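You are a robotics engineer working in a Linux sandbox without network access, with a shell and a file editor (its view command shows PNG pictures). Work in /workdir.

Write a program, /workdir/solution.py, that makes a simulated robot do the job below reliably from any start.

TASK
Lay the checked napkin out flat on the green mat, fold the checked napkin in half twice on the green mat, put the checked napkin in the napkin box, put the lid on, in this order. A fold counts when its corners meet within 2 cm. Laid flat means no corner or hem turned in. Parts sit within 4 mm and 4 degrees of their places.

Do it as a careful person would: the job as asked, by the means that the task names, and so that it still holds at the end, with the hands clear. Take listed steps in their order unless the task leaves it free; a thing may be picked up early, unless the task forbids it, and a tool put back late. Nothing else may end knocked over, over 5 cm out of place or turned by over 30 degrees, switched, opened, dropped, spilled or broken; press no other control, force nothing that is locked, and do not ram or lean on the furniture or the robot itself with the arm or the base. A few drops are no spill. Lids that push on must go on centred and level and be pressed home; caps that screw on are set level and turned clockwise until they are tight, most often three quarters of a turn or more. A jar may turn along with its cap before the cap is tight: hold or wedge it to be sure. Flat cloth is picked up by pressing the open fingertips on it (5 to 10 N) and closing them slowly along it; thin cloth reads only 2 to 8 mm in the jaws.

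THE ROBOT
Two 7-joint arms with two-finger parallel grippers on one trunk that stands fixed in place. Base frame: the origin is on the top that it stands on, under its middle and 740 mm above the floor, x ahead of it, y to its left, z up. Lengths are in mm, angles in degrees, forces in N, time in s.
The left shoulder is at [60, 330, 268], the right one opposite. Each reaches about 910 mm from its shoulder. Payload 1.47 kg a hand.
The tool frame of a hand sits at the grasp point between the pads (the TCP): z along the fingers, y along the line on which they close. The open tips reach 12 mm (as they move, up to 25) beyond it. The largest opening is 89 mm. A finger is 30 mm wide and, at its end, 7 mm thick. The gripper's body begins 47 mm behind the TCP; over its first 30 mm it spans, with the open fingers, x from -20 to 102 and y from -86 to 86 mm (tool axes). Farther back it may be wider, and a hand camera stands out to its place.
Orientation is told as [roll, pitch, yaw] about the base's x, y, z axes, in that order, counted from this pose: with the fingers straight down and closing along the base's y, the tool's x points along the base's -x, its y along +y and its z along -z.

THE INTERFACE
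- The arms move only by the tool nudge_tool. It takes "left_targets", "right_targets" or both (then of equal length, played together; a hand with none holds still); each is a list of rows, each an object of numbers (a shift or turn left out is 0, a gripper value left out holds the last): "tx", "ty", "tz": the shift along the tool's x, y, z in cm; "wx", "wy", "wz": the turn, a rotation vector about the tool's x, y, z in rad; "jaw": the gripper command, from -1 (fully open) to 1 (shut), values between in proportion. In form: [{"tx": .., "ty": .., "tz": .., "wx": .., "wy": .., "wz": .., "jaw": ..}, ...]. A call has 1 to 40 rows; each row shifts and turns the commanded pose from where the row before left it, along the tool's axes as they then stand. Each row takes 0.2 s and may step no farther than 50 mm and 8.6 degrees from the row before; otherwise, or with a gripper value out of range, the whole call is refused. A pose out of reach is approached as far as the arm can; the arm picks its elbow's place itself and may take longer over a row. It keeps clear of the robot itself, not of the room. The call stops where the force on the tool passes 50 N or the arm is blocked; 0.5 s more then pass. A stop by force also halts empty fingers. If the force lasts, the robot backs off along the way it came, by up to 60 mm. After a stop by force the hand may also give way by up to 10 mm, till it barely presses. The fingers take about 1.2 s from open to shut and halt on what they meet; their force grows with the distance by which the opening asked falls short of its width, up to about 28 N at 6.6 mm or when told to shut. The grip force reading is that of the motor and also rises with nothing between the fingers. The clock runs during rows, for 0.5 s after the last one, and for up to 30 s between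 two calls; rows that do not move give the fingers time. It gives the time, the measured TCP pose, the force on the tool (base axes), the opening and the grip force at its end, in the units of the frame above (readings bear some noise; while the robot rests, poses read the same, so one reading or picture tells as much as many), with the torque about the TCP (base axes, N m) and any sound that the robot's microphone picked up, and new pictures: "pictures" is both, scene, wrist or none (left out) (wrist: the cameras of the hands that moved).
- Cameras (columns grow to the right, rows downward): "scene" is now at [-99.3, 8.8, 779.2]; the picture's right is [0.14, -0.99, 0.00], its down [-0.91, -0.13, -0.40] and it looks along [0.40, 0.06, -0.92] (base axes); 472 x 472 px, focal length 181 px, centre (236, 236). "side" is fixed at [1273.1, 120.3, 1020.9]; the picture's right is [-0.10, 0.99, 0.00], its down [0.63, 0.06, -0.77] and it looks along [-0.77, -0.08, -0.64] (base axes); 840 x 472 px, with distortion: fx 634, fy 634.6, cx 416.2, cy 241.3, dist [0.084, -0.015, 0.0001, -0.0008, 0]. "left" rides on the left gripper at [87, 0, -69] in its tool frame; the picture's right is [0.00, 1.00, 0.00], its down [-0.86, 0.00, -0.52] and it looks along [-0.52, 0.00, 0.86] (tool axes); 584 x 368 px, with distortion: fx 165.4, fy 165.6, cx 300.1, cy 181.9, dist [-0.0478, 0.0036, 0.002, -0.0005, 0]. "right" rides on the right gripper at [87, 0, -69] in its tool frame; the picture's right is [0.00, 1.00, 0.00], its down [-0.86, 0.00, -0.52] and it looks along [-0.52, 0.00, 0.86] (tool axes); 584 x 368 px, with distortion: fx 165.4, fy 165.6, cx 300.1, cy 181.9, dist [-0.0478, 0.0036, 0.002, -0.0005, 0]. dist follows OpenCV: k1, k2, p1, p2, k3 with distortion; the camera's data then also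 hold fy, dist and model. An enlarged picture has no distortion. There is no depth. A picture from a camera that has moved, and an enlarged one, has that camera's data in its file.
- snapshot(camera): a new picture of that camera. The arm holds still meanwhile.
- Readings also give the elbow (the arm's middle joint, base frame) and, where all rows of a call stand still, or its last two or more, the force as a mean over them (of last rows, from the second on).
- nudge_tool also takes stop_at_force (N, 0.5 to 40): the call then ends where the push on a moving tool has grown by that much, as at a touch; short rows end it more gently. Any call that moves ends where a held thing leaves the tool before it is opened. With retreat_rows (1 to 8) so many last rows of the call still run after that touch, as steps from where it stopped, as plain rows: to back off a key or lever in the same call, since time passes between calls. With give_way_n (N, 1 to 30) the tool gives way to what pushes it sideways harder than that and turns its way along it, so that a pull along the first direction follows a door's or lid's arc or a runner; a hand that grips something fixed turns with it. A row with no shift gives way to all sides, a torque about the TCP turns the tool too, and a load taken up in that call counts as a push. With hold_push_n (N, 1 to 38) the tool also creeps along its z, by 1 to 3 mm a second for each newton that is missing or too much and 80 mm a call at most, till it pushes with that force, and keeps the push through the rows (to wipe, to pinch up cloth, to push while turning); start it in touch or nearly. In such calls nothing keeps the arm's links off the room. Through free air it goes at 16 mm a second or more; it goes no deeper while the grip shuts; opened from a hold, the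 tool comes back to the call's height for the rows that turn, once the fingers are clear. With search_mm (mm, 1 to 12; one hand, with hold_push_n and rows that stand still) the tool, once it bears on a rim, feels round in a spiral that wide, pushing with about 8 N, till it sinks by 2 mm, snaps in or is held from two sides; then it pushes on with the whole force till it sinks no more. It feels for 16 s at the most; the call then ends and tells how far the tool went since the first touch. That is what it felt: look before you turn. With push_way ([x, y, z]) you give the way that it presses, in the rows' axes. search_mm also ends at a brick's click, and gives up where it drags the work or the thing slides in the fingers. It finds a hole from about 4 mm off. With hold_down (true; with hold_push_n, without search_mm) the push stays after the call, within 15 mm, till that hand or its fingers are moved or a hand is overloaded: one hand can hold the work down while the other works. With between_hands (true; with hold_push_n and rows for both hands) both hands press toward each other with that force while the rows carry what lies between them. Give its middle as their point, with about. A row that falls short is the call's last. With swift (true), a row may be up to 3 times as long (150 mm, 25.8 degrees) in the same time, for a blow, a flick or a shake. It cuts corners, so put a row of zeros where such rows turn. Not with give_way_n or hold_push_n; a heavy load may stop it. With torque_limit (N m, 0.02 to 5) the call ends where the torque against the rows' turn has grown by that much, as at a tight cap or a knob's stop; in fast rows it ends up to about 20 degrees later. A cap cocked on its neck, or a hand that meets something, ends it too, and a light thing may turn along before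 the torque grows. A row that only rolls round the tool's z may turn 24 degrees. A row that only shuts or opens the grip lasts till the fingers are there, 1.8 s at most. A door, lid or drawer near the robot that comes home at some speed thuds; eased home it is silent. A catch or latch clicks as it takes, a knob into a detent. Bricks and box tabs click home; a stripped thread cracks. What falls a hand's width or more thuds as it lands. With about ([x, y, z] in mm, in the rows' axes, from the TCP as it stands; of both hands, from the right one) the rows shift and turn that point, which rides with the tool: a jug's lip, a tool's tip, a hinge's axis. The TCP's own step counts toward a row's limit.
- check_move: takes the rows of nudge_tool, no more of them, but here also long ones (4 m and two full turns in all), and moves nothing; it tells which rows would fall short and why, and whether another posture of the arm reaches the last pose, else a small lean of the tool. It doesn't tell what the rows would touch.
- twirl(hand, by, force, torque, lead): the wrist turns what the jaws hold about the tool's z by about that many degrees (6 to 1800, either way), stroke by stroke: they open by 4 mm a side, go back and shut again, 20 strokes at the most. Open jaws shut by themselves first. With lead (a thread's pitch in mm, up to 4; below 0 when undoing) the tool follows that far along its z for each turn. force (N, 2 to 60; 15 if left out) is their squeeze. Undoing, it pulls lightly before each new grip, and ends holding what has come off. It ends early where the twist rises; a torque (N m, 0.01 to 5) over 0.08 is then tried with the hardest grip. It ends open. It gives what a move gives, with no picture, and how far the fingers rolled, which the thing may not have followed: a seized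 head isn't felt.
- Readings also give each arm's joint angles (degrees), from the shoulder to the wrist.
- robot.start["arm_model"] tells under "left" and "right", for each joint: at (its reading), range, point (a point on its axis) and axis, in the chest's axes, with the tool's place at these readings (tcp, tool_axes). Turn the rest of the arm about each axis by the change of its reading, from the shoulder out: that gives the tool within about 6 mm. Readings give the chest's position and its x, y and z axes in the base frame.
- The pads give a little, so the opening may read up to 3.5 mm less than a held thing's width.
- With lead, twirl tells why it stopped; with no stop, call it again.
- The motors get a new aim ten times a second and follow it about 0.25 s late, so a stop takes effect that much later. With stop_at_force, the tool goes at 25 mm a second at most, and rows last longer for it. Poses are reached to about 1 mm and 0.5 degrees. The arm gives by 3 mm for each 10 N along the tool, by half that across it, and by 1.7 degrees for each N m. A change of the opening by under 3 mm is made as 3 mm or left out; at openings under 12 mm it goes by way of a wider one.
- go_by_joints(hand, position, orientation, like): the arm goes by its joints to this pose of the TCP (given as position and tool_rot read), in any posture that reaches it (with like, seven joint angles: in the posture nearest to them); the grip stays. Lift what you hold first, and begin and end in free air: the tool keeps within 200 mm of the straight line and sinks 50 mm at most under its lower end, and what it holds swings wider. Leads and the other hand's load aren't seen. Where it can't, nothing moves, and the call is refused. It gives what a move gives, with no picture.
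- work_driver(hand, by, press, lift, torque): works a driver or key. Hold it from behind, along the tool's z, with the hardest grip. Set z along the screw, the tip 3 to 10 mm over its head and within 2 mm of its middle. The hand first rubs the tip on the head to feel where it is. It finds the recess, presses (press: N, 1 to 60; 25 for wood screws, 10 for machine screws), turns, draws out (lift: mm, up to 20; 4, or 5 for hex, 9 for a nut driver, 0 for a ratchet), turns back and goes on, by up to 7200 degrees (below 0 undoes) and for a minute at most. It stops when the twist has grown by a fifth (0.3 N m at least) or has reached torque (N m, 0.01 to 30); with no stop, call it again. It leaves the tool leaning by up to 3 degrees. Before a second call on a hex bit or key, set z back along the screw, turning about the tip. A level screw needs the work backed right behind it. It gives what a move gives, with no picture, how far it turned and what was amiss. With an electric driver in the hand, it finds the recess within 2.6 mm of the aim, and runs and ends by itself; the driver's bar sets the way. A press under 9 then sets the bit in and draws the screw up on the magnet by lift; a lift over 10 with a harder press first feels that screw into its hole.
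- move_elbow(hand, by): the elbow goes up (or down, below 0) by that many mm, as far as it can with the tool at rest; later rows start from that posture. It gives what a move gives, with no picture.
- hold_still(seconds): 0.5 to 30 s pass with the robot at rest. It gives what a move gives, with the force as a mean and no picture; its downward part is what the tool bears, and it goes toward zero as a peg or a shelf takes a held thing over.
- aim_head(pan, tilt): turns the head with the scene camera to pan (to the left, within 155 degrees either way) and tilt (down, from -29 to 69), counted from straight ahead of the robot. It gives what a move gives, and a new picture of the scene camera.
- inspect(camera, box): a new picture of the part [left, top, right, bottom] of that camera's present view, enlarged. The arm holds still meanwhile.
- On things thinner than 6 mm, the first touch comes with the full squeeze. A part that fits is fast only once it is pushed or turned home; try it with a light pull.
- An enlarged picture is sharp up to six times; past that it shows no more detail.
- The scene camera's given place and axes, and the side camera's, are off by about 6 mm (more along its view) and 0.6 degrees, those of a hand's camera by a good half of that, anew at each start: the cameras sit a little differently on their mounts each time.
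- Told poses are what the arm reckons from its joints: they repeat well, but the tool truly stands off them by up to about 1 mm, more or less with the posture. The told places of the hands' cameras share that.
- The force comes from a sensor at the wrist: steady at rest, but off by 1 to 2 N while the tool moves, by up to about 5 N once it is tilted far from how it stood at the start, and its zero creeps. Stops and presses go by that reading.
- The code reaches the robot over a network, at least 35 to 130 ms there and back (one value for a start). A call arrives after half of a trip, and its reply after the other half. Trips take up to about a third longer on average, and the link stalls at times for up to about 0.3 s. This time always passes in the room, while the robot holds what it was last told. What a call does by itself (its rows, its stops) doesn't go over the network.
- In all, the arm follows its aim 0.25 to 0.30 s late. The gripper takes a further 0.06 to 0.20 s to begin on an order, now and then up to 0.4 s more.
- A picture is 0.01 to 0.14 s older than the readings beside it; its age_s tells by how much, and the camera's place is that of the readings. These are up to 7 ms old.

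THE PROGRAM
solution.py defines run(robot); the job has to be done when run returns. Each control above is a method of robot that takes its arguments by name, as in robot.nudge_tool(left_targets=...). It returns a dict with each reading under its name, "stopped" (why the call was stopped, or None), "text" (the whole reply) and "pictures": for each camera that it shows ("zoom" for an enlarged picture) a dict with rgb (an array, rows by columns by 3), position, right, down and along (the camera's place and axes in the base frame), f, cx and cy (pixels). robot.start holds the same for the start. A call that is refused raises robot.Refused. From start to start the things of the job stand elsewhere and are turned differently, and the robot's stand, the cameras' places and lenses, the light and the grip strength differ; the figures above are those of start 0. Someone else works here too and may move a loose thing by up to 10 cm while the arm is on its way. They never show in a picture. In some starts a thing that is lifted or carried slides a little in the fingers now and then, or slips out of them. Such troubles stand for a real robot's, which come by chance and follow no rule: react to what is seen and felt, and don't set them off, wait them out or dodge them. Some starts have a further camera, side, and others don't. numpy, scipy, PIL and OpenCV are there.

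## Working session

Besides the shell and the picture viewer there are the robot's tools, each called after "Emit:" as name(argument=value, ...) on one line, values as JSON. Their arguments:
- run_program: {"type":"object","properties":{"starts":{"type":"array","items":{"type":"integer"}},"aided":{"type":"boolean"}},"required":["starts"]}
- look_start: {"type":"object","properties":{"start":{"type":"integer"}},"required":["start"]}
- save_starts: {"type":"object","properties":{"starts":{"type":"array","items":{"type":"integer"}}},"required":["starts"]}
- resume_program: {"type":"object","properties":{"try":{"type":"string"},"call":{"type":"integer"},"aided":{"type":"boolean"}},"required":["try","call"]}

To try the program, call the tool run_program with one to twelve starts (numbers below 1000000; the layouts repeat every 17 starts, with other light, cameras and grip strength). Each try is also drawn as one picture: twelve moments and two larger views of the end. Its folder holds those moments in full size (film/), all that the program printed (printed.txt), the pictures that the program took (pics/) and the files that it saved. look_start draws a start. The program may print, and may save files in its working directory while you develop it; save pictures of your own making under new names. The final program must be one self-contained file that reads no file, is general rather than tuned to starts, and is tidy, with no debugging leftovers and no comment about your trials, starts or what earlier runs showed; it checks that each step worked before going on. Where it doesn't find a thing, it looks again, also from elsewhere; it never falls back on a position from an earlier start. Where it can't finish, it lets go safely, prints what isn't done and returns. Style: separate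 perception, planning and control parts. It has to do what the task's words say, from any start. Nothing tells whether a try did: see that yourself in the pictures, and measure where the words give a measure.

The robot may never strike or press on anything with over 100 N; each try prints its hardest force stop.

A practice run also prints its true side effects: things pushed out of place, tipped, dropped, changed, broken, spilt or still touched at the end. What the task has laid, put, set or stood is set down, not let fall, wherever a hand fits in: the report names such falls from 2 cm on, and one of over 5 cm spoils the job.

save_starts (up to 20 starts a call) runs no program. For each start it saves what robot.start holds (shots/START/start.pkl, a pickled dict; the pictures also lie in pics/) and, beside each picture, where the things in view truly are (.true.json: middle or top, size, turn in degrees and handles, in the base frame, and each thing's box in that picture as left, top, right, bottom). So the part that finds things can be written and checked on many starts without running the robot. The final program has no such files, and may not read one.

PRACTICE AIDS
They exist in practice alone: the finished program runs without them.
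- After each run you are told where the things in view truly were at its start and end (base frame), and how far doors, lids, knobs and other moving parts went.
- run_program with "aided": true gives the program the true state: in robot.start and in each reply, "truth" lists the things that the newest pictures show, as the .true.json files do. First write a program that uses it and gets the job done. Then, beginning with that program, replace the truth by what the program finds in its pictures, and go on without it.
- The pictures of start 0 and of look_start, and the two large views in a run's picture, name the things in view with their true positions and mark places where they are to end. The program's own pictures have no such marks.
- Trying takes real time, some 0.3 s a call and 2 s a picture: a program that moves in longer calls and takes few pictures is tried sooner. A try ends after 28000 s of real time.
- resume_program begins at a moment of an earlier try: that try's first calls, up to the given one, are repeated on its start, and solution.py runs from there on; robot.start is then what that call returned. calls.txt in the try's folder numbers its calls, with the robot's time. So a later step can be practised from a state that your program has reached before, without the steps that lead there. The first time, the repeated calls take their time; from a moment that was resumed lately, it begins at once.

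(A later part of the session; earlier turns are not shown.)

```bash
cd /workdir; cat src/d_control.py dev/hook.py
```

```text
# ======================================================================================
# Control
# ======================================================================================

WIDE_OPEN = 89.
PINCH_OPENINGS = {'hem': 2 * (BITE - SHALLOW), 'loose': 32., 'tip': 30., 'heap': 44.}
COMPLIANCE = np.array([0.15, 0.15, 0.3])    # how far the arm gives for each newton


class Arms:
    """Moves the hands along stances and keeps track of their commanded poses."""

    def __init__(self, robot):
        self.robot = robot
        self.readings = dict(robot.start)
        self.aim = {hand: self.measured(hand) for hand in HANDS}

    def call(self, control, **arguments):
        try:
            reply = getattr(self.robot, control)(**arguments)
        except self.robot.Refused as refusal:
            raise Setback(f'{control} was refused: {refusal}')
        self.readings.update(reply)
        return reply

    def measured(self, hand):
        turn = Rotation.from_euler('xyz', self.readings[f'{hand}_tool_rot'], degrees=True)
        axis = turn.apply(UP)
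        lean = unit(np.cross(UP, axis)) * np.degrees(np.arccos(np.clip(axis[2], -1, 1)))
        yaw = (Rotation.from_rotvec(lean, degrees=True).inv() * turn).as_rotvec(degrees=True)[2]
        position = self.readings[f'{hand}_position']
        wound = self.readings[f'{hand}_joint angles'][6] * (1 if hand == 'left' else -1)
        expected = easy_yaw(hand, position) + wound
        return pose_at(position, position[2], expected + wrap(yaw - expected), lean)

    def opening(self, hand):
        return self.readings[f'{hand}_opening']

    def push(self, hand):
        return self.readings[f'{hand}_force'][2]

    def holds(self, hand):
        return self.opening(hand) > 0.5

    def squeezes(self, hand):
        return self.readings[f'{hand}_gripper_force'] > 10

    def stance(self, hands, xy=(0., 0.), z=0.):
        return {hand: shifted(self.aim[hand], xy, z) for hand in hands}

    def rows(self, stances, openings, step, turn):
        """The stances, each with its opening, and as many between them as keep the steps and turns small."""
        rows, last = [], self.aim
        for stance, jaws in zip(stances, openings):
            change = {hand: pose - last[hand] for hand, pose in stance.items()}
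            count = int(max(max(length(c[:3]) / step, length(c[3:]) / turn) for c in change.values())) + 1
            rows += [({hand: last[hand] + change[hand] * (k + 1) / count for hand in stance}, jaws)
                     for k in range(count)]
            last = stance
        return rows

    def targets(self, rows):
        """The rows as the robot takes them."""
        targets, last = {f'{hand}_targets': [] for hand in rows[0][0]}, self.aim
        for stance, jaws in rows:
            for hand, pose in stance.items():
                axes = tool_axes(last[hand])
                shift = axes.T @ (pose - last[hand])[:3] / 10
                turn = Rotation.from_matrix(axes.T @ tool_axes(pose)).as_rotvec()
                row = dict(zip(('tx', 'ty', 'tz', 'wx', 'wy', 'wz'), map(float, [*shift, *turn])))
                if jaws is not None:
                    row['jaw'] = float(np.clip(1 - 2 * jaws / WIDE_OPEN, -1, 1))
                targets[f'{hand}_targets'].append(row)
            last = stance
        return targets

    def reaches(self, stances):
        """Whether the robot finds the stances within reach from where the hands are."""
        rows = self.rows(stances, [None] * len(stances), step=400, turn=90)
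        return 'fall short' not in self.call('check_move', **self.targets(rows))['text']

    def move(self, stances, opening=None, step=40., may_stop=False, guarded=True, **options):
        """Moves through the stances; `opening` is one for all of them or a list. Tells whether it was stopped."""
        rows = self.rows(stances, opening if isinstance(opening, list) else [opening] * len(stances), step, 8.4)
        if guarded and min(pair_slack({**self.aim, **stance}) for stance, _ in rows) < min(pair_slack(self.aim), 0) - 12:
            raise Setback('the hands would come too close to each other')
        for first in range(0, len(rows), 40):
            stopped = self.send(rows[first:first + 40], options)
            if stopped and not may_stop:
                raise Setback(stopped)
            if stopped:
                return True
        return False

    def send(self, rows, options):
        stopped = self.call('nudge_tool', **self.targets(rows), **options)['stopped']
        for hand, aim in rows[-1][0].items():
            pose = self.measured(hand)
            pose[:3] -= COMPLIANCE * self.readings[f'{hand}_force']
            error = pose - aim
            if 'hold_push_n' not in options and (length(error[:3]) > 15 or length(error[3:]) > 6):
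                stopped = stopped or f'the {hand} hand fell short of its aim'
            self.aim[hand] = aim + error * (1 if stopped else np.array([1, 1, 1, 0.3, 0.3, 0.3]))
        return stopped

    def wait(self, hands, rows=1, opening=None, **options):
        self.move([self.stance(hands)] * rows, opening, **options)

    def travel(self, goal, opening=WIDE_OPEN):
        """Takes empty hands through free air; a hand with no goal goes out of the way."""
        goal = {**REST, **goal}
        stances = plan_travel(self.aim, goal)
        self.move(stances, [None] + [opening] * (len(stances) - 1), step=49)

    def press(self, hands, force):
        for _ in range(4):
            self.wait(hands, 2, hold_push_n=force)
            if all(self.push(hand) > 0.5 * force for hand in hands):
                return

    def pinch(self, grasp):
        """Presses the open fingers onto the cloth and shuts them; this takes the top layer alone."""
        stance, opening = grasp.stance(grasp.middle, 0), PINCH_OPENINGS[grasp.hold.kind]
        for height in (18, 7) if grasp.hold.kind == 'heap' else ():
            self.move([lifted(stance, 60), lifted(stance, height)], opening, step=20)
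            self.wait(stance, opening=0)
            self.move([self.stance(stance, z=14)], may_stop=True)
            if all(map(self.holds, stance)):
                return
        for wider in (0, 8, 16):
            self.move([lifted(stance, 14), lifted(stance, 2.5)], opening + wider)
            self.press(stance, 5 + wider / 5)
            self.wait(stance, opening=0, hold_push_n=5 + wider / 5)
            self.move([self.stance(stance, z=14)], may_stop=True)
            stance = {hand: pose for hand, pose in stance.items() if not self.holds(hand)}
            if not stance:
                return
        raise Setback('the fingers are empty')

    def stroke(self, grasp, openings, rise, force):
        """Works the outer fingers along the table, `rise` higher than the inner ones, which keep their places."""
        openings = [float(opening) for opening in openings]
        stances = [grasp.pinning(max(opening, 4), rise) for opening in openings]
        self.move([lifted(stances[0], 34), lifted(stances[0], 4)], openings[0], step=25)
        self.press(grasp.yaws, force)
        self.wait(grasp.yaws, 2, hold_push_n=force)
        sink = {hand: self.aim[hand][2] - pose[2] for hand, pose in stances[0].items()}
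        DEV.note('sink', sink)
        self.move([{hand: shifted(pose, z=sink[hand]) for hand, pose in stance.items()} for stance in stances], openings)
        self.move([self.stance(grasp.yaws, z=16)], may_stop=True)

    def scoop(self, grasp, thickness):
        """Scrapes an edge up with the outer fingers against the inner ones; this takes all layers."""
        openings = np.repeat(np.arange(grasp.hold.depth + 10, 11, -5), 2)
        self.stroke(grasp, [*openings, 0, 0, 0, 0, 0], rise=-thickness - 1.9, force=8)
        if not all(map(self.holds, grasp.yaws)):
            raise Setback('the fingers are empty')

    def sweep(self, grasp, widest):
        """Pins the cloth with the inner fingers and brushes its edge flat with the outer ones."""
        self.stroke(grasp, np.arange(14, widest + 1, 4), rise=2.5, force=4)

    def stretch(self, widest):
        """Parts the hands until the cloth between them is taut, and tells how far apart they may be."""
        apart = self.aim['left'][:2] - self.aim['right'][:2]
        half = unit(apart) * max(widest - length(apart), 0) / 2
        self.move([{'left': shifted(self.aim['left'], half), 'right': shifted(self.aim['right'], -half)}],
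                  step=3.5, may_stop=True, stop_at_force=2.5)
        if not all(map(self.holds, HANDS)):
            raise Setback('the cloth has slipped from the fingers')
        return length(self.aim['left'][:2] - self.aim['right'][:2]) - 6

    def smooth_out(self, hands, stroke):
        """Opens the fingers while they press, which undoes their pinch, and draws the cloth along."""
        self.press(hands, 3)
        self.move([self.stance(hands)] * 3 + [self.stance(hands, stroke), self.stance(hands, stroke, 30)],
                  [12, 19, 26, None, None], step=8)

    def let_fall_outward(self, hands, inward):
        """Opens the hands by their outer fingers alone, so that the held edge falls outward, and rises."""
        openings = [12., 20., 28., 28.]
        self.move([self.stance(hands, -inward * o / 2) for o in openings] + [self.stance(hands, -14 * inward, 32)],
                  openings + [None], step=15)


class Eyes:
    """Takes pictures, and keeps what it has learnt about the mounts of the hands' cameras."""

    def __init__(self, arms):
        self.arms = arms
        self.mounts = {camera: np.zeros(6) for camera in (*HANDS, 'scene')}

    def snapshot(self, camera):
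        return View(self.arms.call('snapshot', camera=camera)['pictures'][camera], self.mounts[camera])

    def close_up(self, camera, points, view=None):
        """An enlarged view that shows the points, as far as the camera's present view has them."""
        view = view or self.snapshot(camera)
        pixels = view.project(points)
        pixels = pixels[np.isfinite(pixels).all(1)]
        size = view.picture['rgb'].shape[1::-1]
        low = np.clip(pixels.min(0, initial=1e4), 0, size)
        high = np.clip(pixels.max(0, initial=-1e4), 0, size)
        if min(high - low) < 12:
            return view
        reply = self.arms.call('inspect', camera=camera, box=[int(v) for v in (*low, *high)])
        return View(reply['pictures']['zoom'], self.mounts[camera])

    def turn_head(self, pan, tilt):
        return View(self.arms.call('aim_head', pan=pan, tilt=tilt)['pictures']['scene'])


# ---- development hook (not in the final program) ----
import time as _time, pickle as _pickle, glob as _glob, traceback as _tb, os as _os
np.set_printoptions(precision=1, suppress=True, linewidth=220)
class _Dev:
    def __init__(s): s.f=open('log.txt','a',buffering=1); s.n=0; s.k=0; s.t0=_time.time(); s.truth={}; s.clock=0; s.base=0
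    def note(s,*a): print('  NOTE',*[round(float(x),1) if isinstance(x,(float,np.floating)) else x for x in a],file=s.f)
    def show(s,cloth,marks=None,text=''):
        t=cloth.top; im=np.ascontiguousarray(np.clip(t.rgb,0,255).astype(np.uint8)[::-1,::-1,::-1]); H,W=im.shape[:2]
        px=lambda p:(int(round(W-1-(p[1]-t.low[1])/t.step)),int(round(H-1-(p[0]-t.low[0])/t.step)))
        if marks is None: s.k+=1; s.cloth=cloth
        for c in cloth.corners:
            if c.quality>0.15: cv2.putText(im,'%d'%(c.quality*100),px(c.place-c.inward*24+[-6,14]),0,0.6,(0,0,255) if c.quality>0.4 else (255,0,0),2)
        for p in (marks if marks is not None else []): cv2.drawMarker(im,px(p),(0,0,0),cv2.MARKER_CROSS,16,2)
        for p in s.truth.get('checked napkin',{}).get('own_corners',[]): cv2.circle(im,px(p),3,(255,255,0),1)
        cv2.putText(im,f'call {s.n+s.base} '+text,(4,H-8),0,0.6,(255,255,255),2)
        cv2.imwrite(f'top_{s.k:02d}.png',im)
        if text: s.note('plan',text)
    def plan(s,lay):
        s.show(s.cloth,lay.hold.places,f"{lay.hold.kind} w{lay.hold.width:.0f} {''.join(h[0] for h in lay.grasp.yaws)} t{lay.turn:.0f} c{heading(lay.course):.0f} {lay.profile[0][0]:.0f}")
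    def save(s,view,tag): cv2.imwrite(f'peek_{s.n+s.base:04d}_{tag}.png',view.picture['rgb'][:,:,::-1])
    def stage(s,job,name,extra=None):
        if s.clock>MAXCLOCK and name=='unfold': raise GiveUp('dev time cap')
        st={k:v for k,v in job.__dict__.items() if k not in('arms','eyes')}; st['extra']=extra
        st['history']=[(l.hold.__dict__,l.grasp.yaws,l.turn,l.course,l.origin,l.profile) for l in job.history]
        st['blocks']={k:dict(v.__dict__) for k,v in job.blocks.items()}; st['homes']={k:dict(v.__dict__) for k,v in job.homes.items()}; st['mat']=dict(job.mat.__dict__)
        _pickle.dump((s.clock,st,job.eyes.mounts,job.arms.aim),open(f'state_{s.n+s.base:04d}.pkl','wb')); s.note('STAGE',name,'call',s.n+s.base)
    def restore(s,job,folder):
        clock=job.arms.readings['clock']; best=None
        for f in sorted(_glob.glob(f'/workdir/runs/{folder}/state_*.pkl')):
            d=_pickle.load(open(f,'rb'))
            if d[0]<=clock+0.3: best=d; s.base=int(f[-8:-4])
        c,st,mounts,aim=best; job.__dict__.update(st); job.eyes.mounts=mounts
        job.blocks={k:Block(**v) for k,v in st['blocks'].items()}; job.homes={k:Block(**v) for k,v in st.get('homes',{}).items()}; job.mat=Mat(**st['mat'])
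        job.history=[Lay(Grasp(Hold(**a),y),*r) for a,y,*r in st.get('history',[])]
        s.note('restored',c,clock)
    def peek(s,arms,tag,on=True,box=(210,130,390,270)):
        if PEEK and on:
            for h in HANDS:
                d=arms.call('inspect',camera=h,box=list(box)); cv2.imwrite(f'peek_{s.n+s.base:04d}_{tag}_{h[0]}.png',d['pictures']['zoom']['rgb'][:,:,::-1])
    def wrap(s,robot):
        dev=s
        class Proxy:
            start=robot.start; Refused=robot.Refused
            def __getattr__(p,name):
                def f(**k):
                    d=getattr(robot,name)(**k); dev.n+=1; dev.clock=d.get('clock',dev.clock)
                    opts={a:b for a,b in k.items() if 'targets' not in a}; rows=len(k.get('left_targets') or k.get('right_targets') or [])
                    hs=[h for h in HANDS if h+'_targets' in k and name!='check_move']
                    print(f"[{dev.n+dev.base} {_time.time()-dev.t0:.0f}s c{dev.clock}] {name[:5]} {rows or ''} {opts or ''}",*[f"{h[0]}:{np.array(d[h+'_position'])} {np.array(d[h+'_tool_rot'])} F{d[h+'_force']} M{d[h+'_moment']} o{d[h+'_opening']} g{d[h+'_gripper_force']:.0f} j{[round(x) for x in d[h+'_joint angles'][2::2]]}" for h in hs],file=dev.f)
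                    for l in d['text'].split('\n'):
                        if not l.startswith(('left_','right_','clock','chest','head ')) and 'times; it has' not in l and 'joints allow' not in l and l!='taken' and 'stops so far' not in l: print('    !',l,file=dev.f)
                    for t in d.get('truth') or []:
                        if 'centre' in t and d.get('pictures') and 'shirt' not in t['name']:
                            old=dev.truth.get(t['name']); dev.truth[t['name']]=t
                            if 'own_corners' in t:
                                if old is None or old['own_corners']!=t['own_corners']:
                                    C=np.array(t['own_corners']); D=np.linalg.norm(C[:,None]-C,axis=-1)
                                    print('  TRUE napkin',C.astype(int).tolist(),'open',t['lies_open'],'top',t['top_z'],'d',np.round(D[[0,1,2,3,0,1],[1,2,3,0,2,3]]).astype(int).tolist(),file=dev.f)
                            elif old is None or (old['centre'],old['yaw'])!=(t['centre'],t['yaw']): print('  TRUE',t['name'],t['centre'],t['yaw'],'tilt',t.get('tilt'),t.get('foot_top_z'),file=dev.f)
                    return d
                return f
        return Proxy()
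DEV=_Dev(); PEEK=True; MAXCLOCK=430
_run=run
def run(robot):
    try: (experiment if 'experiment' in globals() else _run)(DEV.wrap(robot))
    except Exception: DEV.note('EXCEPTION',_tb.format_exc()); print(_tb.format_exc()[-600:])
```

```bash
cd /workdir; cat src/e_job.py
```

```text
# ======================================================================================
# The job
# ======================================================================================

OWN_HAND = {'box': 'left', 'lid': 'right'}
STEPS = ('lay the napkin flat', 'fold it in half', 'fold it in half again', 'put it in the box', 'put the lid on')
HEAD_TURNS = ((0, 58), (25, 55), (-25, 55), (0, 40))


class Job:
    def __init__(self, robot):
        self.arms = Arms(robot)
        self.eyes = Eyes(self.arms)
        self.mat = None
        self.blocks = {}
        self.homes = {}
        self.history = []
        self.done = 0

    # ----- looking --------------------------------------------------------------------

    def search(self, find):
        """What a finder makes of the head camera's pictures, tried with the head turned several ways."""
        self.arms.travel({})
        for pan, tilt in HEAD_TURNS:
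            found = find(self.eyes.turn_head(pan, tilt))
            if found is not None:
                return found
        found = find(self.view_from('right', survey_pose(np.array([420., -60.]))))
        if found is None:
            raise GiveUp('something that the job needs is not to be seen')
        return found

    def view_from(self, hand, pose):
        self.arms.travel({hand: pose})
        return self.eyes.snapshot(hand)

    def picture_of(self, block, hand, view):
        return self.eyes.close_up(hand, replace(block, side=block.side + 50).vertices(), view).picture

    def locate(self, name, hand, yaw=None):
        """Measures the box or the lid from straight above, following it if it has been moved."""
        for attempt in range(5):
            block = self.blocks[name]
            view = self.view_from(hand, hover_pose(hand, block.centre, 230, yaw))
            rough = find_blocks(view).get(name)
            fitted = rough and fit_block([self.picture_of(rough, hand, view)], rough, self.eyes.mounts[hand])
            if fitted:
                found = fitted[0]
            else:
                found = rough or self.search(lambda seen: find_blocks(seen).get(name))
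            self.blocks[name] = replace(found, yaw=block.yaw + wrap(found.yaw - block.yaw, 90))
            DEV.note('locate', name, bool(fitted), self.blocks[name])
            if fitted and length(found.centre - block.centre) < 40:
                return self.blocks[name]
        raise Setback(f'the {name} could not be measured')

    def calibrate(self, name):
        """Finds how a hand's camera sits on its mount, from views of a block at several turns and heights."""
        hand = OWN_HAND[name]
        for attempt in range(3):
            block = self.locate(name, hand)
            middle = easy_yaw(hand, block.centre)
            poses = [hover_pose(hand, block.centre + shift, z, middle + turn) for shift, z, turn in
                     (((50, 0), 340, 75), ((0, 0), 190, 75), ((0, 0), 190, -75), ((-40, 0), 340, -75))]
            pictures = [self.picture_of(block, hand, self.view_from(hand, pose)) for pose in poses]
            fitted = fit_block(pictures, replace(block, side=(BOX if name == 'box' else LID).side),
                               self.eyes.mounts[hand], calibrate=True, reaches=(12, 6, 3, 3))
            DEV.note('calibrate', name, fitted)
            if fitted and length(fitted[0].centre - block.centre) < 12:
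                self.blocks[name], self.eyes.mounts[hand] = fitted
                return

    def survey(self):
        """Looks at the napkin from above, once nothing else is in the way; beside the mat if it is not on it."""
        for shift in ((0, 0), (-30, -120), (-30, 100)):
            pose = survey_pose(work_centre(self.mat) + shift)
            view = self.view_from('right', pose)
            for name, block in intruders(find_blocks(view), self.blocks, self.mat).items():
                DEV.note('MOVED', name, block)
                self.blocks[name] = block
                self.park(name)
                view = self.view_from('right', pose)
            cloth = self.cloth_within('right', self.mat.low - 30, self.mat.high + 30, view)
            if cloth:
                return cloth
        box = self.blocks['box'].centre
        view = self.view_from('left', hover_pose('left', box - [60, 80], 370))
        cloth = self.cloth_within('left', np.array([150, box[1] - 330]), box + 250, view)
        if not cloth:
            raise GiveUp('the napkin is not to be seen')
        return cloth

    def cloth_within(self, hand, low, high, view=None, least=0.1):
        rim = at_height(list(itertools.product(*zip(low, high))), 0)
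        cloth = find_cloth(self.eyes.close_up(hand, rim, view), self.mat, window=(low, high))
        DEV.show(cloth) if cloth else None
        return cloth if cloth and cloth.share > least else None

    # ----- box and lid ----------------------------------------------------------------

    def take(self, name, hand, grip):
        opening = 26 if name == 'box' else 72
        self.arms.travel({hand: raised(grip)}, opening)
        self.arms.move([{hand: shifted(grip, z=32 if name == 'box' else 20)}])
        self.arms.move([{hand: grip}], step=5, stop_at_force=8)
        self.arms.wait([hand], opening=0)
        if not self.arms.holds(hand) or (self.arms.opening(hand) > 30) != (name == 'lid'):
            raise Setback(f'the grip on the {name} failed')

    def release(self, hand):
        self.arms.wait([hand], opening=min(self.arms.opening(hand) + 24, WIDE_OPEN), may_stop=True)
        self.arms.move([{hand: raised(self.arms.aim[hand])}], step=25, may_stop=True)

    def set_down(self, hand):
        """Lowers the box or the lid, if a hand still holds it, until it stands, and lets go."""
        self.arms.wait([hand], 3, may_stop=True)
        pose = self.arms.aim[hand]
        if self.arms.holds(hand) and self.arms.squeezes(hand):
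            self.arms.move([{hand: pose_at(pose, 38, pose[3])}], step=3, may_stop=True, stop_at_force=3)
        self.release(hand)

    def carry(self, name, hand, goal, obstacles=(), cloth=None):
        """Brings the box or the lid to a goal, just clear of the table, and sees that it got there."""
        for attempt in range(6):
            try:
                block = self.locate(name, hand)
                if length(block.centre - goal.centre) < 12 and abs(block.yaw - goal.yaw) < 5:
                    return
                others = [b.corners() for other, b in self.blocks.items() if other != name]
                route = plan_route(block, goal, others + list(obstacles), self.mat)
                poses = route and plan_carry(name, block, route, hand, cloth)
                if not poses:
                    raise GiveUp(f'there is no way to carry the {name}')
                self.take(name, hand, poses[0])
                self.homes.setdefault(name, block)
                try:
                    self.arms.move([{hand: shifted(pose, z=8)} for pose in poses], step=30)
                    self.arms.move([{hand: poses[-1]}], step=3, may_stop=True, stop_at_force=3)
                finally:
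                    self.blocks[name] = carried(block, poses[0], self.arms.aim[hand])
                self.release(hand)
            except Setback as setback:
                DEV.note('SETBACK', setback)
                self.set_down(hand)
        raise GiveUp(f'the {name} could not be moved')

    def park(self, name, cloth=None):
        """Puts the box or the lid on a free place beside the work."""
        hand, block = OWN_HAND[name], self.blocks[name]
        view = self.view_from(hand, hover_pose(hand, block.centre, 340))
        places, own = parking_places(name, block, self.mat), replace(block, side=260).corners()
        free = [p for p in places if clutter(view, replace(p, side=p.side + 50).corners(), own) < 0.03]
        self.carry(name, hand, free[0] if free else max(places, key=lambda p: p.centre[0]), cloth=cloth)

    def clear_mat(self):
        self.mat = self.search(find_mat)
        for name in OWN_HAND:
            self.blocks[name] = self.search(lambda view: find_blocks(view).get(name))
        for name in OWN_HAND:
            self.calibrate(name)
        overview = self.view_from('right', survey_pose(work_centre(self.mat)))
        self.mat = find_mat(overview) or self.mat
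        DEV.note('mat', self.mat)
        for name in OWN_HAND:
            self.park(name, find_cloth(overview, self.mat))

    # ----- laying flat ----------------------------------------------------------------

    def let_go(self):
        """Lowers whatever cloth the hands still hold onto the mat, opens them and lifts them clear."""
        arms, anyway = self.arms, dict(may_stop=True, guarded=False)
        holding = [hand for hand in HANDS if arms.opening(hand) < 12 and arms.holds(hand) and arms.aim[hand][2] > 45]
        empty = [hand for hand in HANDS if hand not in holding]
        if empty:
            arms.wait(empty, 2, max(30, *map(arms.opening, empty)), **anyway)
            arms.move([{hand: raised(arms.aim[hand]) for hand in empty}], **anyway)
        if holding:
            if empty:
                arms.move(plan_travel(arms.aim, {**arms.aim, empty[0]: REST[empty[0]]}), **anyway)
            middle = np.mean([arms.aim[hand][:2] for hand in holding], 0)
            shift = np.clip(middle, work_centre(self.mat) - 70, work_centre(self.mat) + 70) - middle
            over = arms.stance(holding, shift)
            arms.move([over, {hand: pose_at(pose, TIP + 12, pose[3]) for hand, pose in over.items()}], step=25, **anyway)
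            arms.wait(holding, 2, 30, **anyway)
            arms.move([{hand: raised(arms.aim[hand]) for hand in holding}], **anyway)

    def approach(self, lays, opening=None):
        """Brings the hands over the grasp of the first of the lays that the robot can carry out."""
        for lay in itertools.islice(lays, 12):
            start = lay.grasp.stance(lay.grasp.middle, 0)
            try:
                self.arms.travel(lifted(start, FREE_HEIGHT - TIP), opening or PINCH_OPENINGS[lay.hold.kind])
            except Setback as setback:
                DEV.note('SETBACK approach', setback)
                continue
            if self.arms.reaches([start] + lay.lift() + lay.stances()):
                DEV.plan(lay)
                return lay
        raise Setback('the napkin is out of reach')

    def lay_out(self, lay):
        """Lifts the napkin by a hold, draws it taut between the hands and trails it out on the mat."""
        arms, hands = self.arms, lay.grasp.yaws
        arms.pinch(lay.grasp)
        arms.move(lay.lift())
        gap = arms.stretch(lay.hold.width - 2 * INSET + 14) if len(hands) == 2 else arms.wait(hands, 3)
        DEV.note('gap', lay.grasp.gap, '->', gap)
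        arms.move(lay.stances(gap), step=25)
        if lay.hold.kind == 'hem':
            arms.smooth_out(hands, 25 * lay.course)
        else:
            arms.move([arms.stance(hands)] * 3 + [arms.stance(hands, z=40)], PINCH_OPENINGS[lay.hold.kind], step=15)
        self.history.append(lay)

    def sweep_edges(self, cloth):
        for hold in sweeping_holds(cloth):
            grasp = next(grasps_for(hold), None)
            if grasp is not None:
                DEV.note('plan sweep', hold.places)
                self.arms.travel({hand: raised(pose) for hand, pose in grasp.pinning(14, 0).items()}, 14)
                self.arms.sweep(grasp, 74)

    def lay_flat(self):
        """Unfolds the napkin until it lies flat on the mat, and gives it as it then lies."""
        touches = setbacks = 0
        swept = False
        for attempt in range(30):
            try:
                cloth = self.survey()
                DEV.stage(self, 'unfold')
                flaw = unevenness(cloth)
                if flaw <= max(touches - 2, 0) and self.mat.margin(outer_square(cloth)) > 0:
                    return cloth
                touches += flaw < 30
                swept = flaw < 30 and not swept and bool(self.history) and self.history[-1].hold.kind == 'hem'
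                if swept:
                    self.sweep_edges(cloth)
                else:
                    holds = unfolding_holds(cloth, self.blocks, self.history)
                    self.lay_out(self.approach(plan_unfolding(holds[setbacks % len(holds):], self.mat)))
                setbacks = 0
            except Setback as setback:
                DEV.note('SETBACK', setback)
                setbacks += 1
                self.let_go()
        raise GiveUp('the napkin would not lie flat')

    # ----- folding --------------------------------------------------------------------

    def lower_corners(self, lay, guesses, leeway):
        """The corners of the half that lies on the mat, each seen by the hand that will come down on it."""
        corners = []
        for hand, guess, other in zip(lay.grasp.yaws, guesses, guesses[::-1]):
            cloth = self.cloth_within(hand, guess - 95, guess + 95, least=0.02)
            corner = cloth and cloth.corner_near(guess, lay.course, normal_toward(lay.course, other - guess), leeway)
            DEV.note('lower', hand, corner, 'guess', guess)
            if corner is None or length(corner - guess) > 2 * leeway:
                raise Setback('a lower corner is not to be seen')
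            corners.append(corner)
        return corners

    def fold_over(self, lay, weights):
        """With the edge in hand, trails the free half onto the mat and lays the edge onto its corners."""
        self.arms.move(lay.lift(), step=35)
        self.arms.wait(HANDS, 4)
        self.arms.move(lay.stances(), step=18)
        run, height = lay.profile[-1]
        planned = lay.grasp.stance(lay.origin, 0, lay.turn, lay.hold.width)
        lower = self.lower_corners(lay, [pose[:2] for pose in planned.values()], leeway=45)
        aimed = aim_at_corners(lay, lower, weights)
        run = (lay.origin + run * lay.course - aimed.origin) @ aimed.course
        self.arms.move(replace(aimed, profile=[(0.5 * run + 6, 0.55 * height), (16, 18)]).stances(), step=15)
        aimed = aim_at_corners(lay, self.lower_corners(lay, lower, leeway=20), weights)
        self.arms.move(replace(aimed, profile=[(4, 8), (0, 4)]).stances(), step=8)
        DEV.note('landed', aimed.origin, aimed.course)
        DEV.peek(self.arms, 'landed')
        self.arms.let_fall_outward(HANDS, aimed.course)
        DEV.peek(self.arms, 'released')
        self.arms.sweep(flattening_grasp(aimed), 66)
        DEV.peek(self.arms, 'swept')
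        return self.survey()

    def fold_once(self, cloth):
        """Gives the folded napkin and the way from its hems to its crease."""
        lay = self.approach(first_folds(cloth, self.mat))
        self.arms.pinch(lay.grasp)
        cloth = self.fold_over(lay, weights=(0.5, 0.5))
        DEV.stage(self, 'folded once', lay.course)
        if not is_folded(cloth, 1):
            raise Setback('the first fold is askew')
        return cloth, lay.course

    def fold_again(self, cloth, toward_crease):
        """Folds the other way, aiming at the corner on the side where all four corners are to meet."""
        lay = self.approach(second_folds(cloth, self.mat), BITE + 10)
        self.arms.scoop(lay.grasp, thickness=1.6)
        weights = [0.8 if (place - lay.grasp.middle) @ toward_crease < 0 else 0.2 for place in lay.hold.places]
        cloth = self.fold_over(lay, weights)
        DEV.stage(self, 'folded twice', lay.course)
        if not is_folded(cloth, 2):
            raise Setback('the second fold is askew')
        return cloth, lay.course

    # ----- packing --------------------------------------------------------------------

    def pack(self, cloth, toward_crease):
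        box = self.locate('box', 'left')
        lay = self.approach(plan_packing(cloth, toward_crease, box), PACKING_BITE + 10)
        self.arms.scoop(lay.grasp, thickness=3.2)
        self.arms.move(lay.lift(), step=30)
        DEV.peek(self.arms, 'hanging')
        self.arms.move(lay.stances(), step=15)
        self.arms.let_fall_outward(lay.grasp.yaws, -lay.course)
        box = self.locate('box', 'left')
        view = self.view_from('left', hover_pose('left', box.centre - 87 * unit(box.centre - SHOULDER['left']), 260))
        DEV.stage(self, 'packed')
        DEV.save(view, 'packed')
        if not lies_in_box(view, box):
            raise Setback('the napkin does not lie folded in the box')

    def fold_and_pack(self):
        for attempt in range(4):
            try:
                self.done = 0
                cloth = self.lay_flat()
                self.done, self.history = 1, []
                cloth, toward_crease = self.fold_once(cloth)
                self.done = 2
                cloth, toward_crease = self.fold_again(cloth, toward_crease)
                self.done = 3
                self.pack(cloth, toward_crease)
                self.done = 4
                return
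            except Setback as setback:
                DEV.note('SETBACK round', setback)
                self.let_go()
        raise GiveUp('the napkin would not stay as it was laid')

    # ----- closing the box ------------------------------------------------------------

    def lid_in_hand(self, hand, lid, grip):
        """Measures where the lid hangs in the fingers."""
        pose = self.arms.measured(hand)
        rise = pose[2] - grip[2]
        expected = replace(carried(lid, grip, pose), foot=rise, top=LID.top + rise)
        fitted = fit_block([self.eyes.snapshot(hand).picture], expected, self.eyes.mounts[hand], reaches=(14, 6, 3))
        DEV.note('in hand', expected.centre, expected.yaw, fitted and (fitted[0].centre, fitted[0].yaw))
        return fitted[0] if fitted else expected

    def put_lid_on(self, hand):
        """Tells whether the lid went home; if it did not, it is put back on the table."""
        arms, box, lid = self.arms, self.locate('box', hand), self.locate('lid', hand)
        plan = plan_capping(lid, box, hand)
        if plan is None:
            raise Setback('the lid is out of reach')
        grip, seat = plan
        self.take('lid', hand, grip)
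        route = [{hand: shifted(riding_pose(grip, lid, place), z=z)} for place, z in plan_lid_route(lid, seat, box, self.mat)]
        try:
            arms.move(route + route[-1:], step=25)
        finally:
            self.blocks['lid'] = carried(lid, grip, arms.aim[hand])
        over = riding_pose(arms.measured(hand), self.lid_in_hand(hand, lid, grip), seat)
        arms.move([{hand: over}])
        arms.move([{hand: pose_at(over, grip[2] + 15, over[3])}], step=3, may_stop=True, stop_at_force=6)
        for force in (8, 18):
            arms.wait([hand], 5, hold_push_n=force)
            DEV.note('skirt', arms.measured(hand)[2] - grip[2])
        seated = arms.measured(hand)[2] - grip[2] < 25
        if not seated:
            arms.move([{hand: over}] + route[::-1], step=25)
            arms.move([{hand: grip}], step=3, may_stop=True, stop_at_force=3)
            self.blocks['lid'] = lid
        self.release(hand)
        return seated

    def close_box(self):
        """Brings the box back to where it stood and puts the lid on, handing the lid over if need be."""
        self.carry('box', 'left', self.homes.get('box', self.blocks['box']))
        DEV.stage(self, 'box home')
        for attempt in range(7):
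            hand = next((h for h in HANDS[::-1] if plan_capping(self.blocks['lid'], self.blocks['box'], h)), None)
            try:
                if hand is None:
                    self.carry('lid', 'right', relay_place(self.blocks['lid'], self.blocks['box'], self.mat))
                elif self.put_lid_on(hand):
                    self.done = 5
                    return
            except Setback as setback:
                DEV.note('SETBACK lid', setback)
                self.set_down(hand or 'right')
        raise GiveUp('the lid would not go on')


def run(robot):
    job = Job(robot)
    try:
        job.clear_mat()
        job.fold_and_pack()
        job.close_box()
        job.arms.travel({})
    except (Setback, GiveUp) as reason:
        DEV.note('TROUBLE', reason)
        job.let_go()
        if job.done < len(STEPS):
            print(f'Not done: {", ".join(STEPS[job.done:])}; {reason}.')
```

```bash
cd /workdir; sed -n 255,345p src/c_plan.py
```

```text
def plan_lid_route(lid, seat, box, mat):
    """Places that lead the lid to its seat, each with its height: low until it comes to the box."""
    places = [lid] + (plan_route(lid, seat, [], mat) or [seat])
    near = [gap_between(place.corners(), box.corners()) < 15 for place in places]
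    return [(place, BOX.top + 7 if any(near[:k + 2]) else 8) for k, place in enumerate(places)]


def relay_place(lid, box, mat):
    """A place on the mat, clear of the box, where both hands reach the lid."""
    places = [replace(lid, centre=np.array([x, y], float), yaw=lid.yaw - wrap(lid.yaw, 90))
              for x in range(230, 480, 30) for y in range(-260, 0, 20)]
    places = [place for place in places if gap_between(place.corners(), box.corners()) > 30]
    return min(places, key=lambda place: length(place.centre - [max(330, mat.low[0] + 110), -60]))


# ----- holds on the napkin ------------------------------------------------------------

@dataclass
class Hold:
    """Places on the napkin, one for each hand that is to take it, and the way from them into the cloth.

    Its kind is 'hem' for the very edge, 'loose' for two places farther in, 'tip' for one hand on a
    tip of the outline and 'heap' for one hand on the top of a heap.
    """
    kind: str
    places: list
    inward: np.ndarray
    depth: float = DEEP                 # how far they lie from the edge
    width: float = NAPKIN               # the most cloth that there can be along that edge
    closing: list = None                # the lines on which the fingers shut, if not the inward one


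def edge_hold(a, b, toward, depth, inset=INSET):
    along = unit(b - a)
    inward = normal_toward(along, toward - a)
    places = [a + inset * along + depth * inward, b - inset * along + depth * inward]
    return Hold('hem', places, inward, depth, length(b - a))


def edge_holds(cloth, depth, gap=None):
    """The holds on the four edges of a napkin that lies square, in the order of `outer_square`."""
    rough = outer_square(cloth)
    corners = [cloth.corner_near(p, unit(rough[k - 1] - p), unit(rough[k - 3] - p)) for k, p in enumerate(rough)]
    return [edge_hold(a, b, rough.mean(0), depth, INSET if gap is None else (length(b - a) - gap) / 2)
            for a, b in zip(corners, np.roll(corners, -1, 0))]


def onto_cloth(cloth, place, line):
    """The nearest place where a pinch along a line has both fingers on the cloth."""
    for _, dx, dy in sorted((np.hypot(dx, dy), dx, dy) for dx in range(-48, 49, 4) for dy in range(-48, 49, 4)):
        if cloth.covers([place + [dx, dy] + step * line for step in (-16, 0, 16)]).all():
            return place + [dx, dy]
    return place


def loose_hold(cloth, places, inward, depth=DEEP, width=NAPKIN):
    """A hold near the places whose pinches run with the checks, since the cloth hardly buckles aslant."""
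    closing = [cloth.along_checks(place, inward) for place in places]
    places = [onto_cloth(cloth, place, line) for place, line in zip(places, closing)]
    if len(places) == 1:
        return Hold('tip', places, inward, depth, width, closing)
    return Hold('loose', places, normal_toward(places[1] - places[0], inward), depth, width, closing)


def reuse(hold, last):
    """From 1 for a hold on the edge that was let go last to -1 for one on the edge that trailed."""
    return 0 if last is None or len(last.hold.places) == 1 else float(-last.course @ hold.inward)


def square_holds(cloth, last):
    """Holds on the hems of a nearly flat napkin. A turned-in edge is left to hang, since a pinch would fix it."""
    short = shortfalls(cloth, outer_square(cloth))
    wear = 6 if last is not None and last.hold.kind == 'hem' else 25
    flaws = [(short[k] + short[k - 3] + 2 * max(NAPKIN - 4 - hold.width, 0) + wear * reuse(hold, last), hold)
             for k, hold in enumerate(edge_holds(cloth, SHALLOW))]
    return [replace(hold, width=NAPKIN) for _, hold in sorted(flaws, key=lambda item: item[0])]


def hem_end(cloth, corner, sign):
    """Where the hem that leaves a corner, ahead or back along the outline, is lost from sight."""
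    points = cloth.along_outline(corner.index, 0, sign * (NAPKIN + 40))
    end, lag = 25, 14
    while end < len(points) - 1:
        run = unit(points[end] - points[0])
        if (unit(points[end] - points[end - lag]) @ run < np.cos(np.radians(38))
                or length(points[end] - points[0]) > NAPKIN + 8):
            break
        end += 1
    run = unit(points[end - lag] - points[0])
    for k in range(50, end - 35, 20):
```

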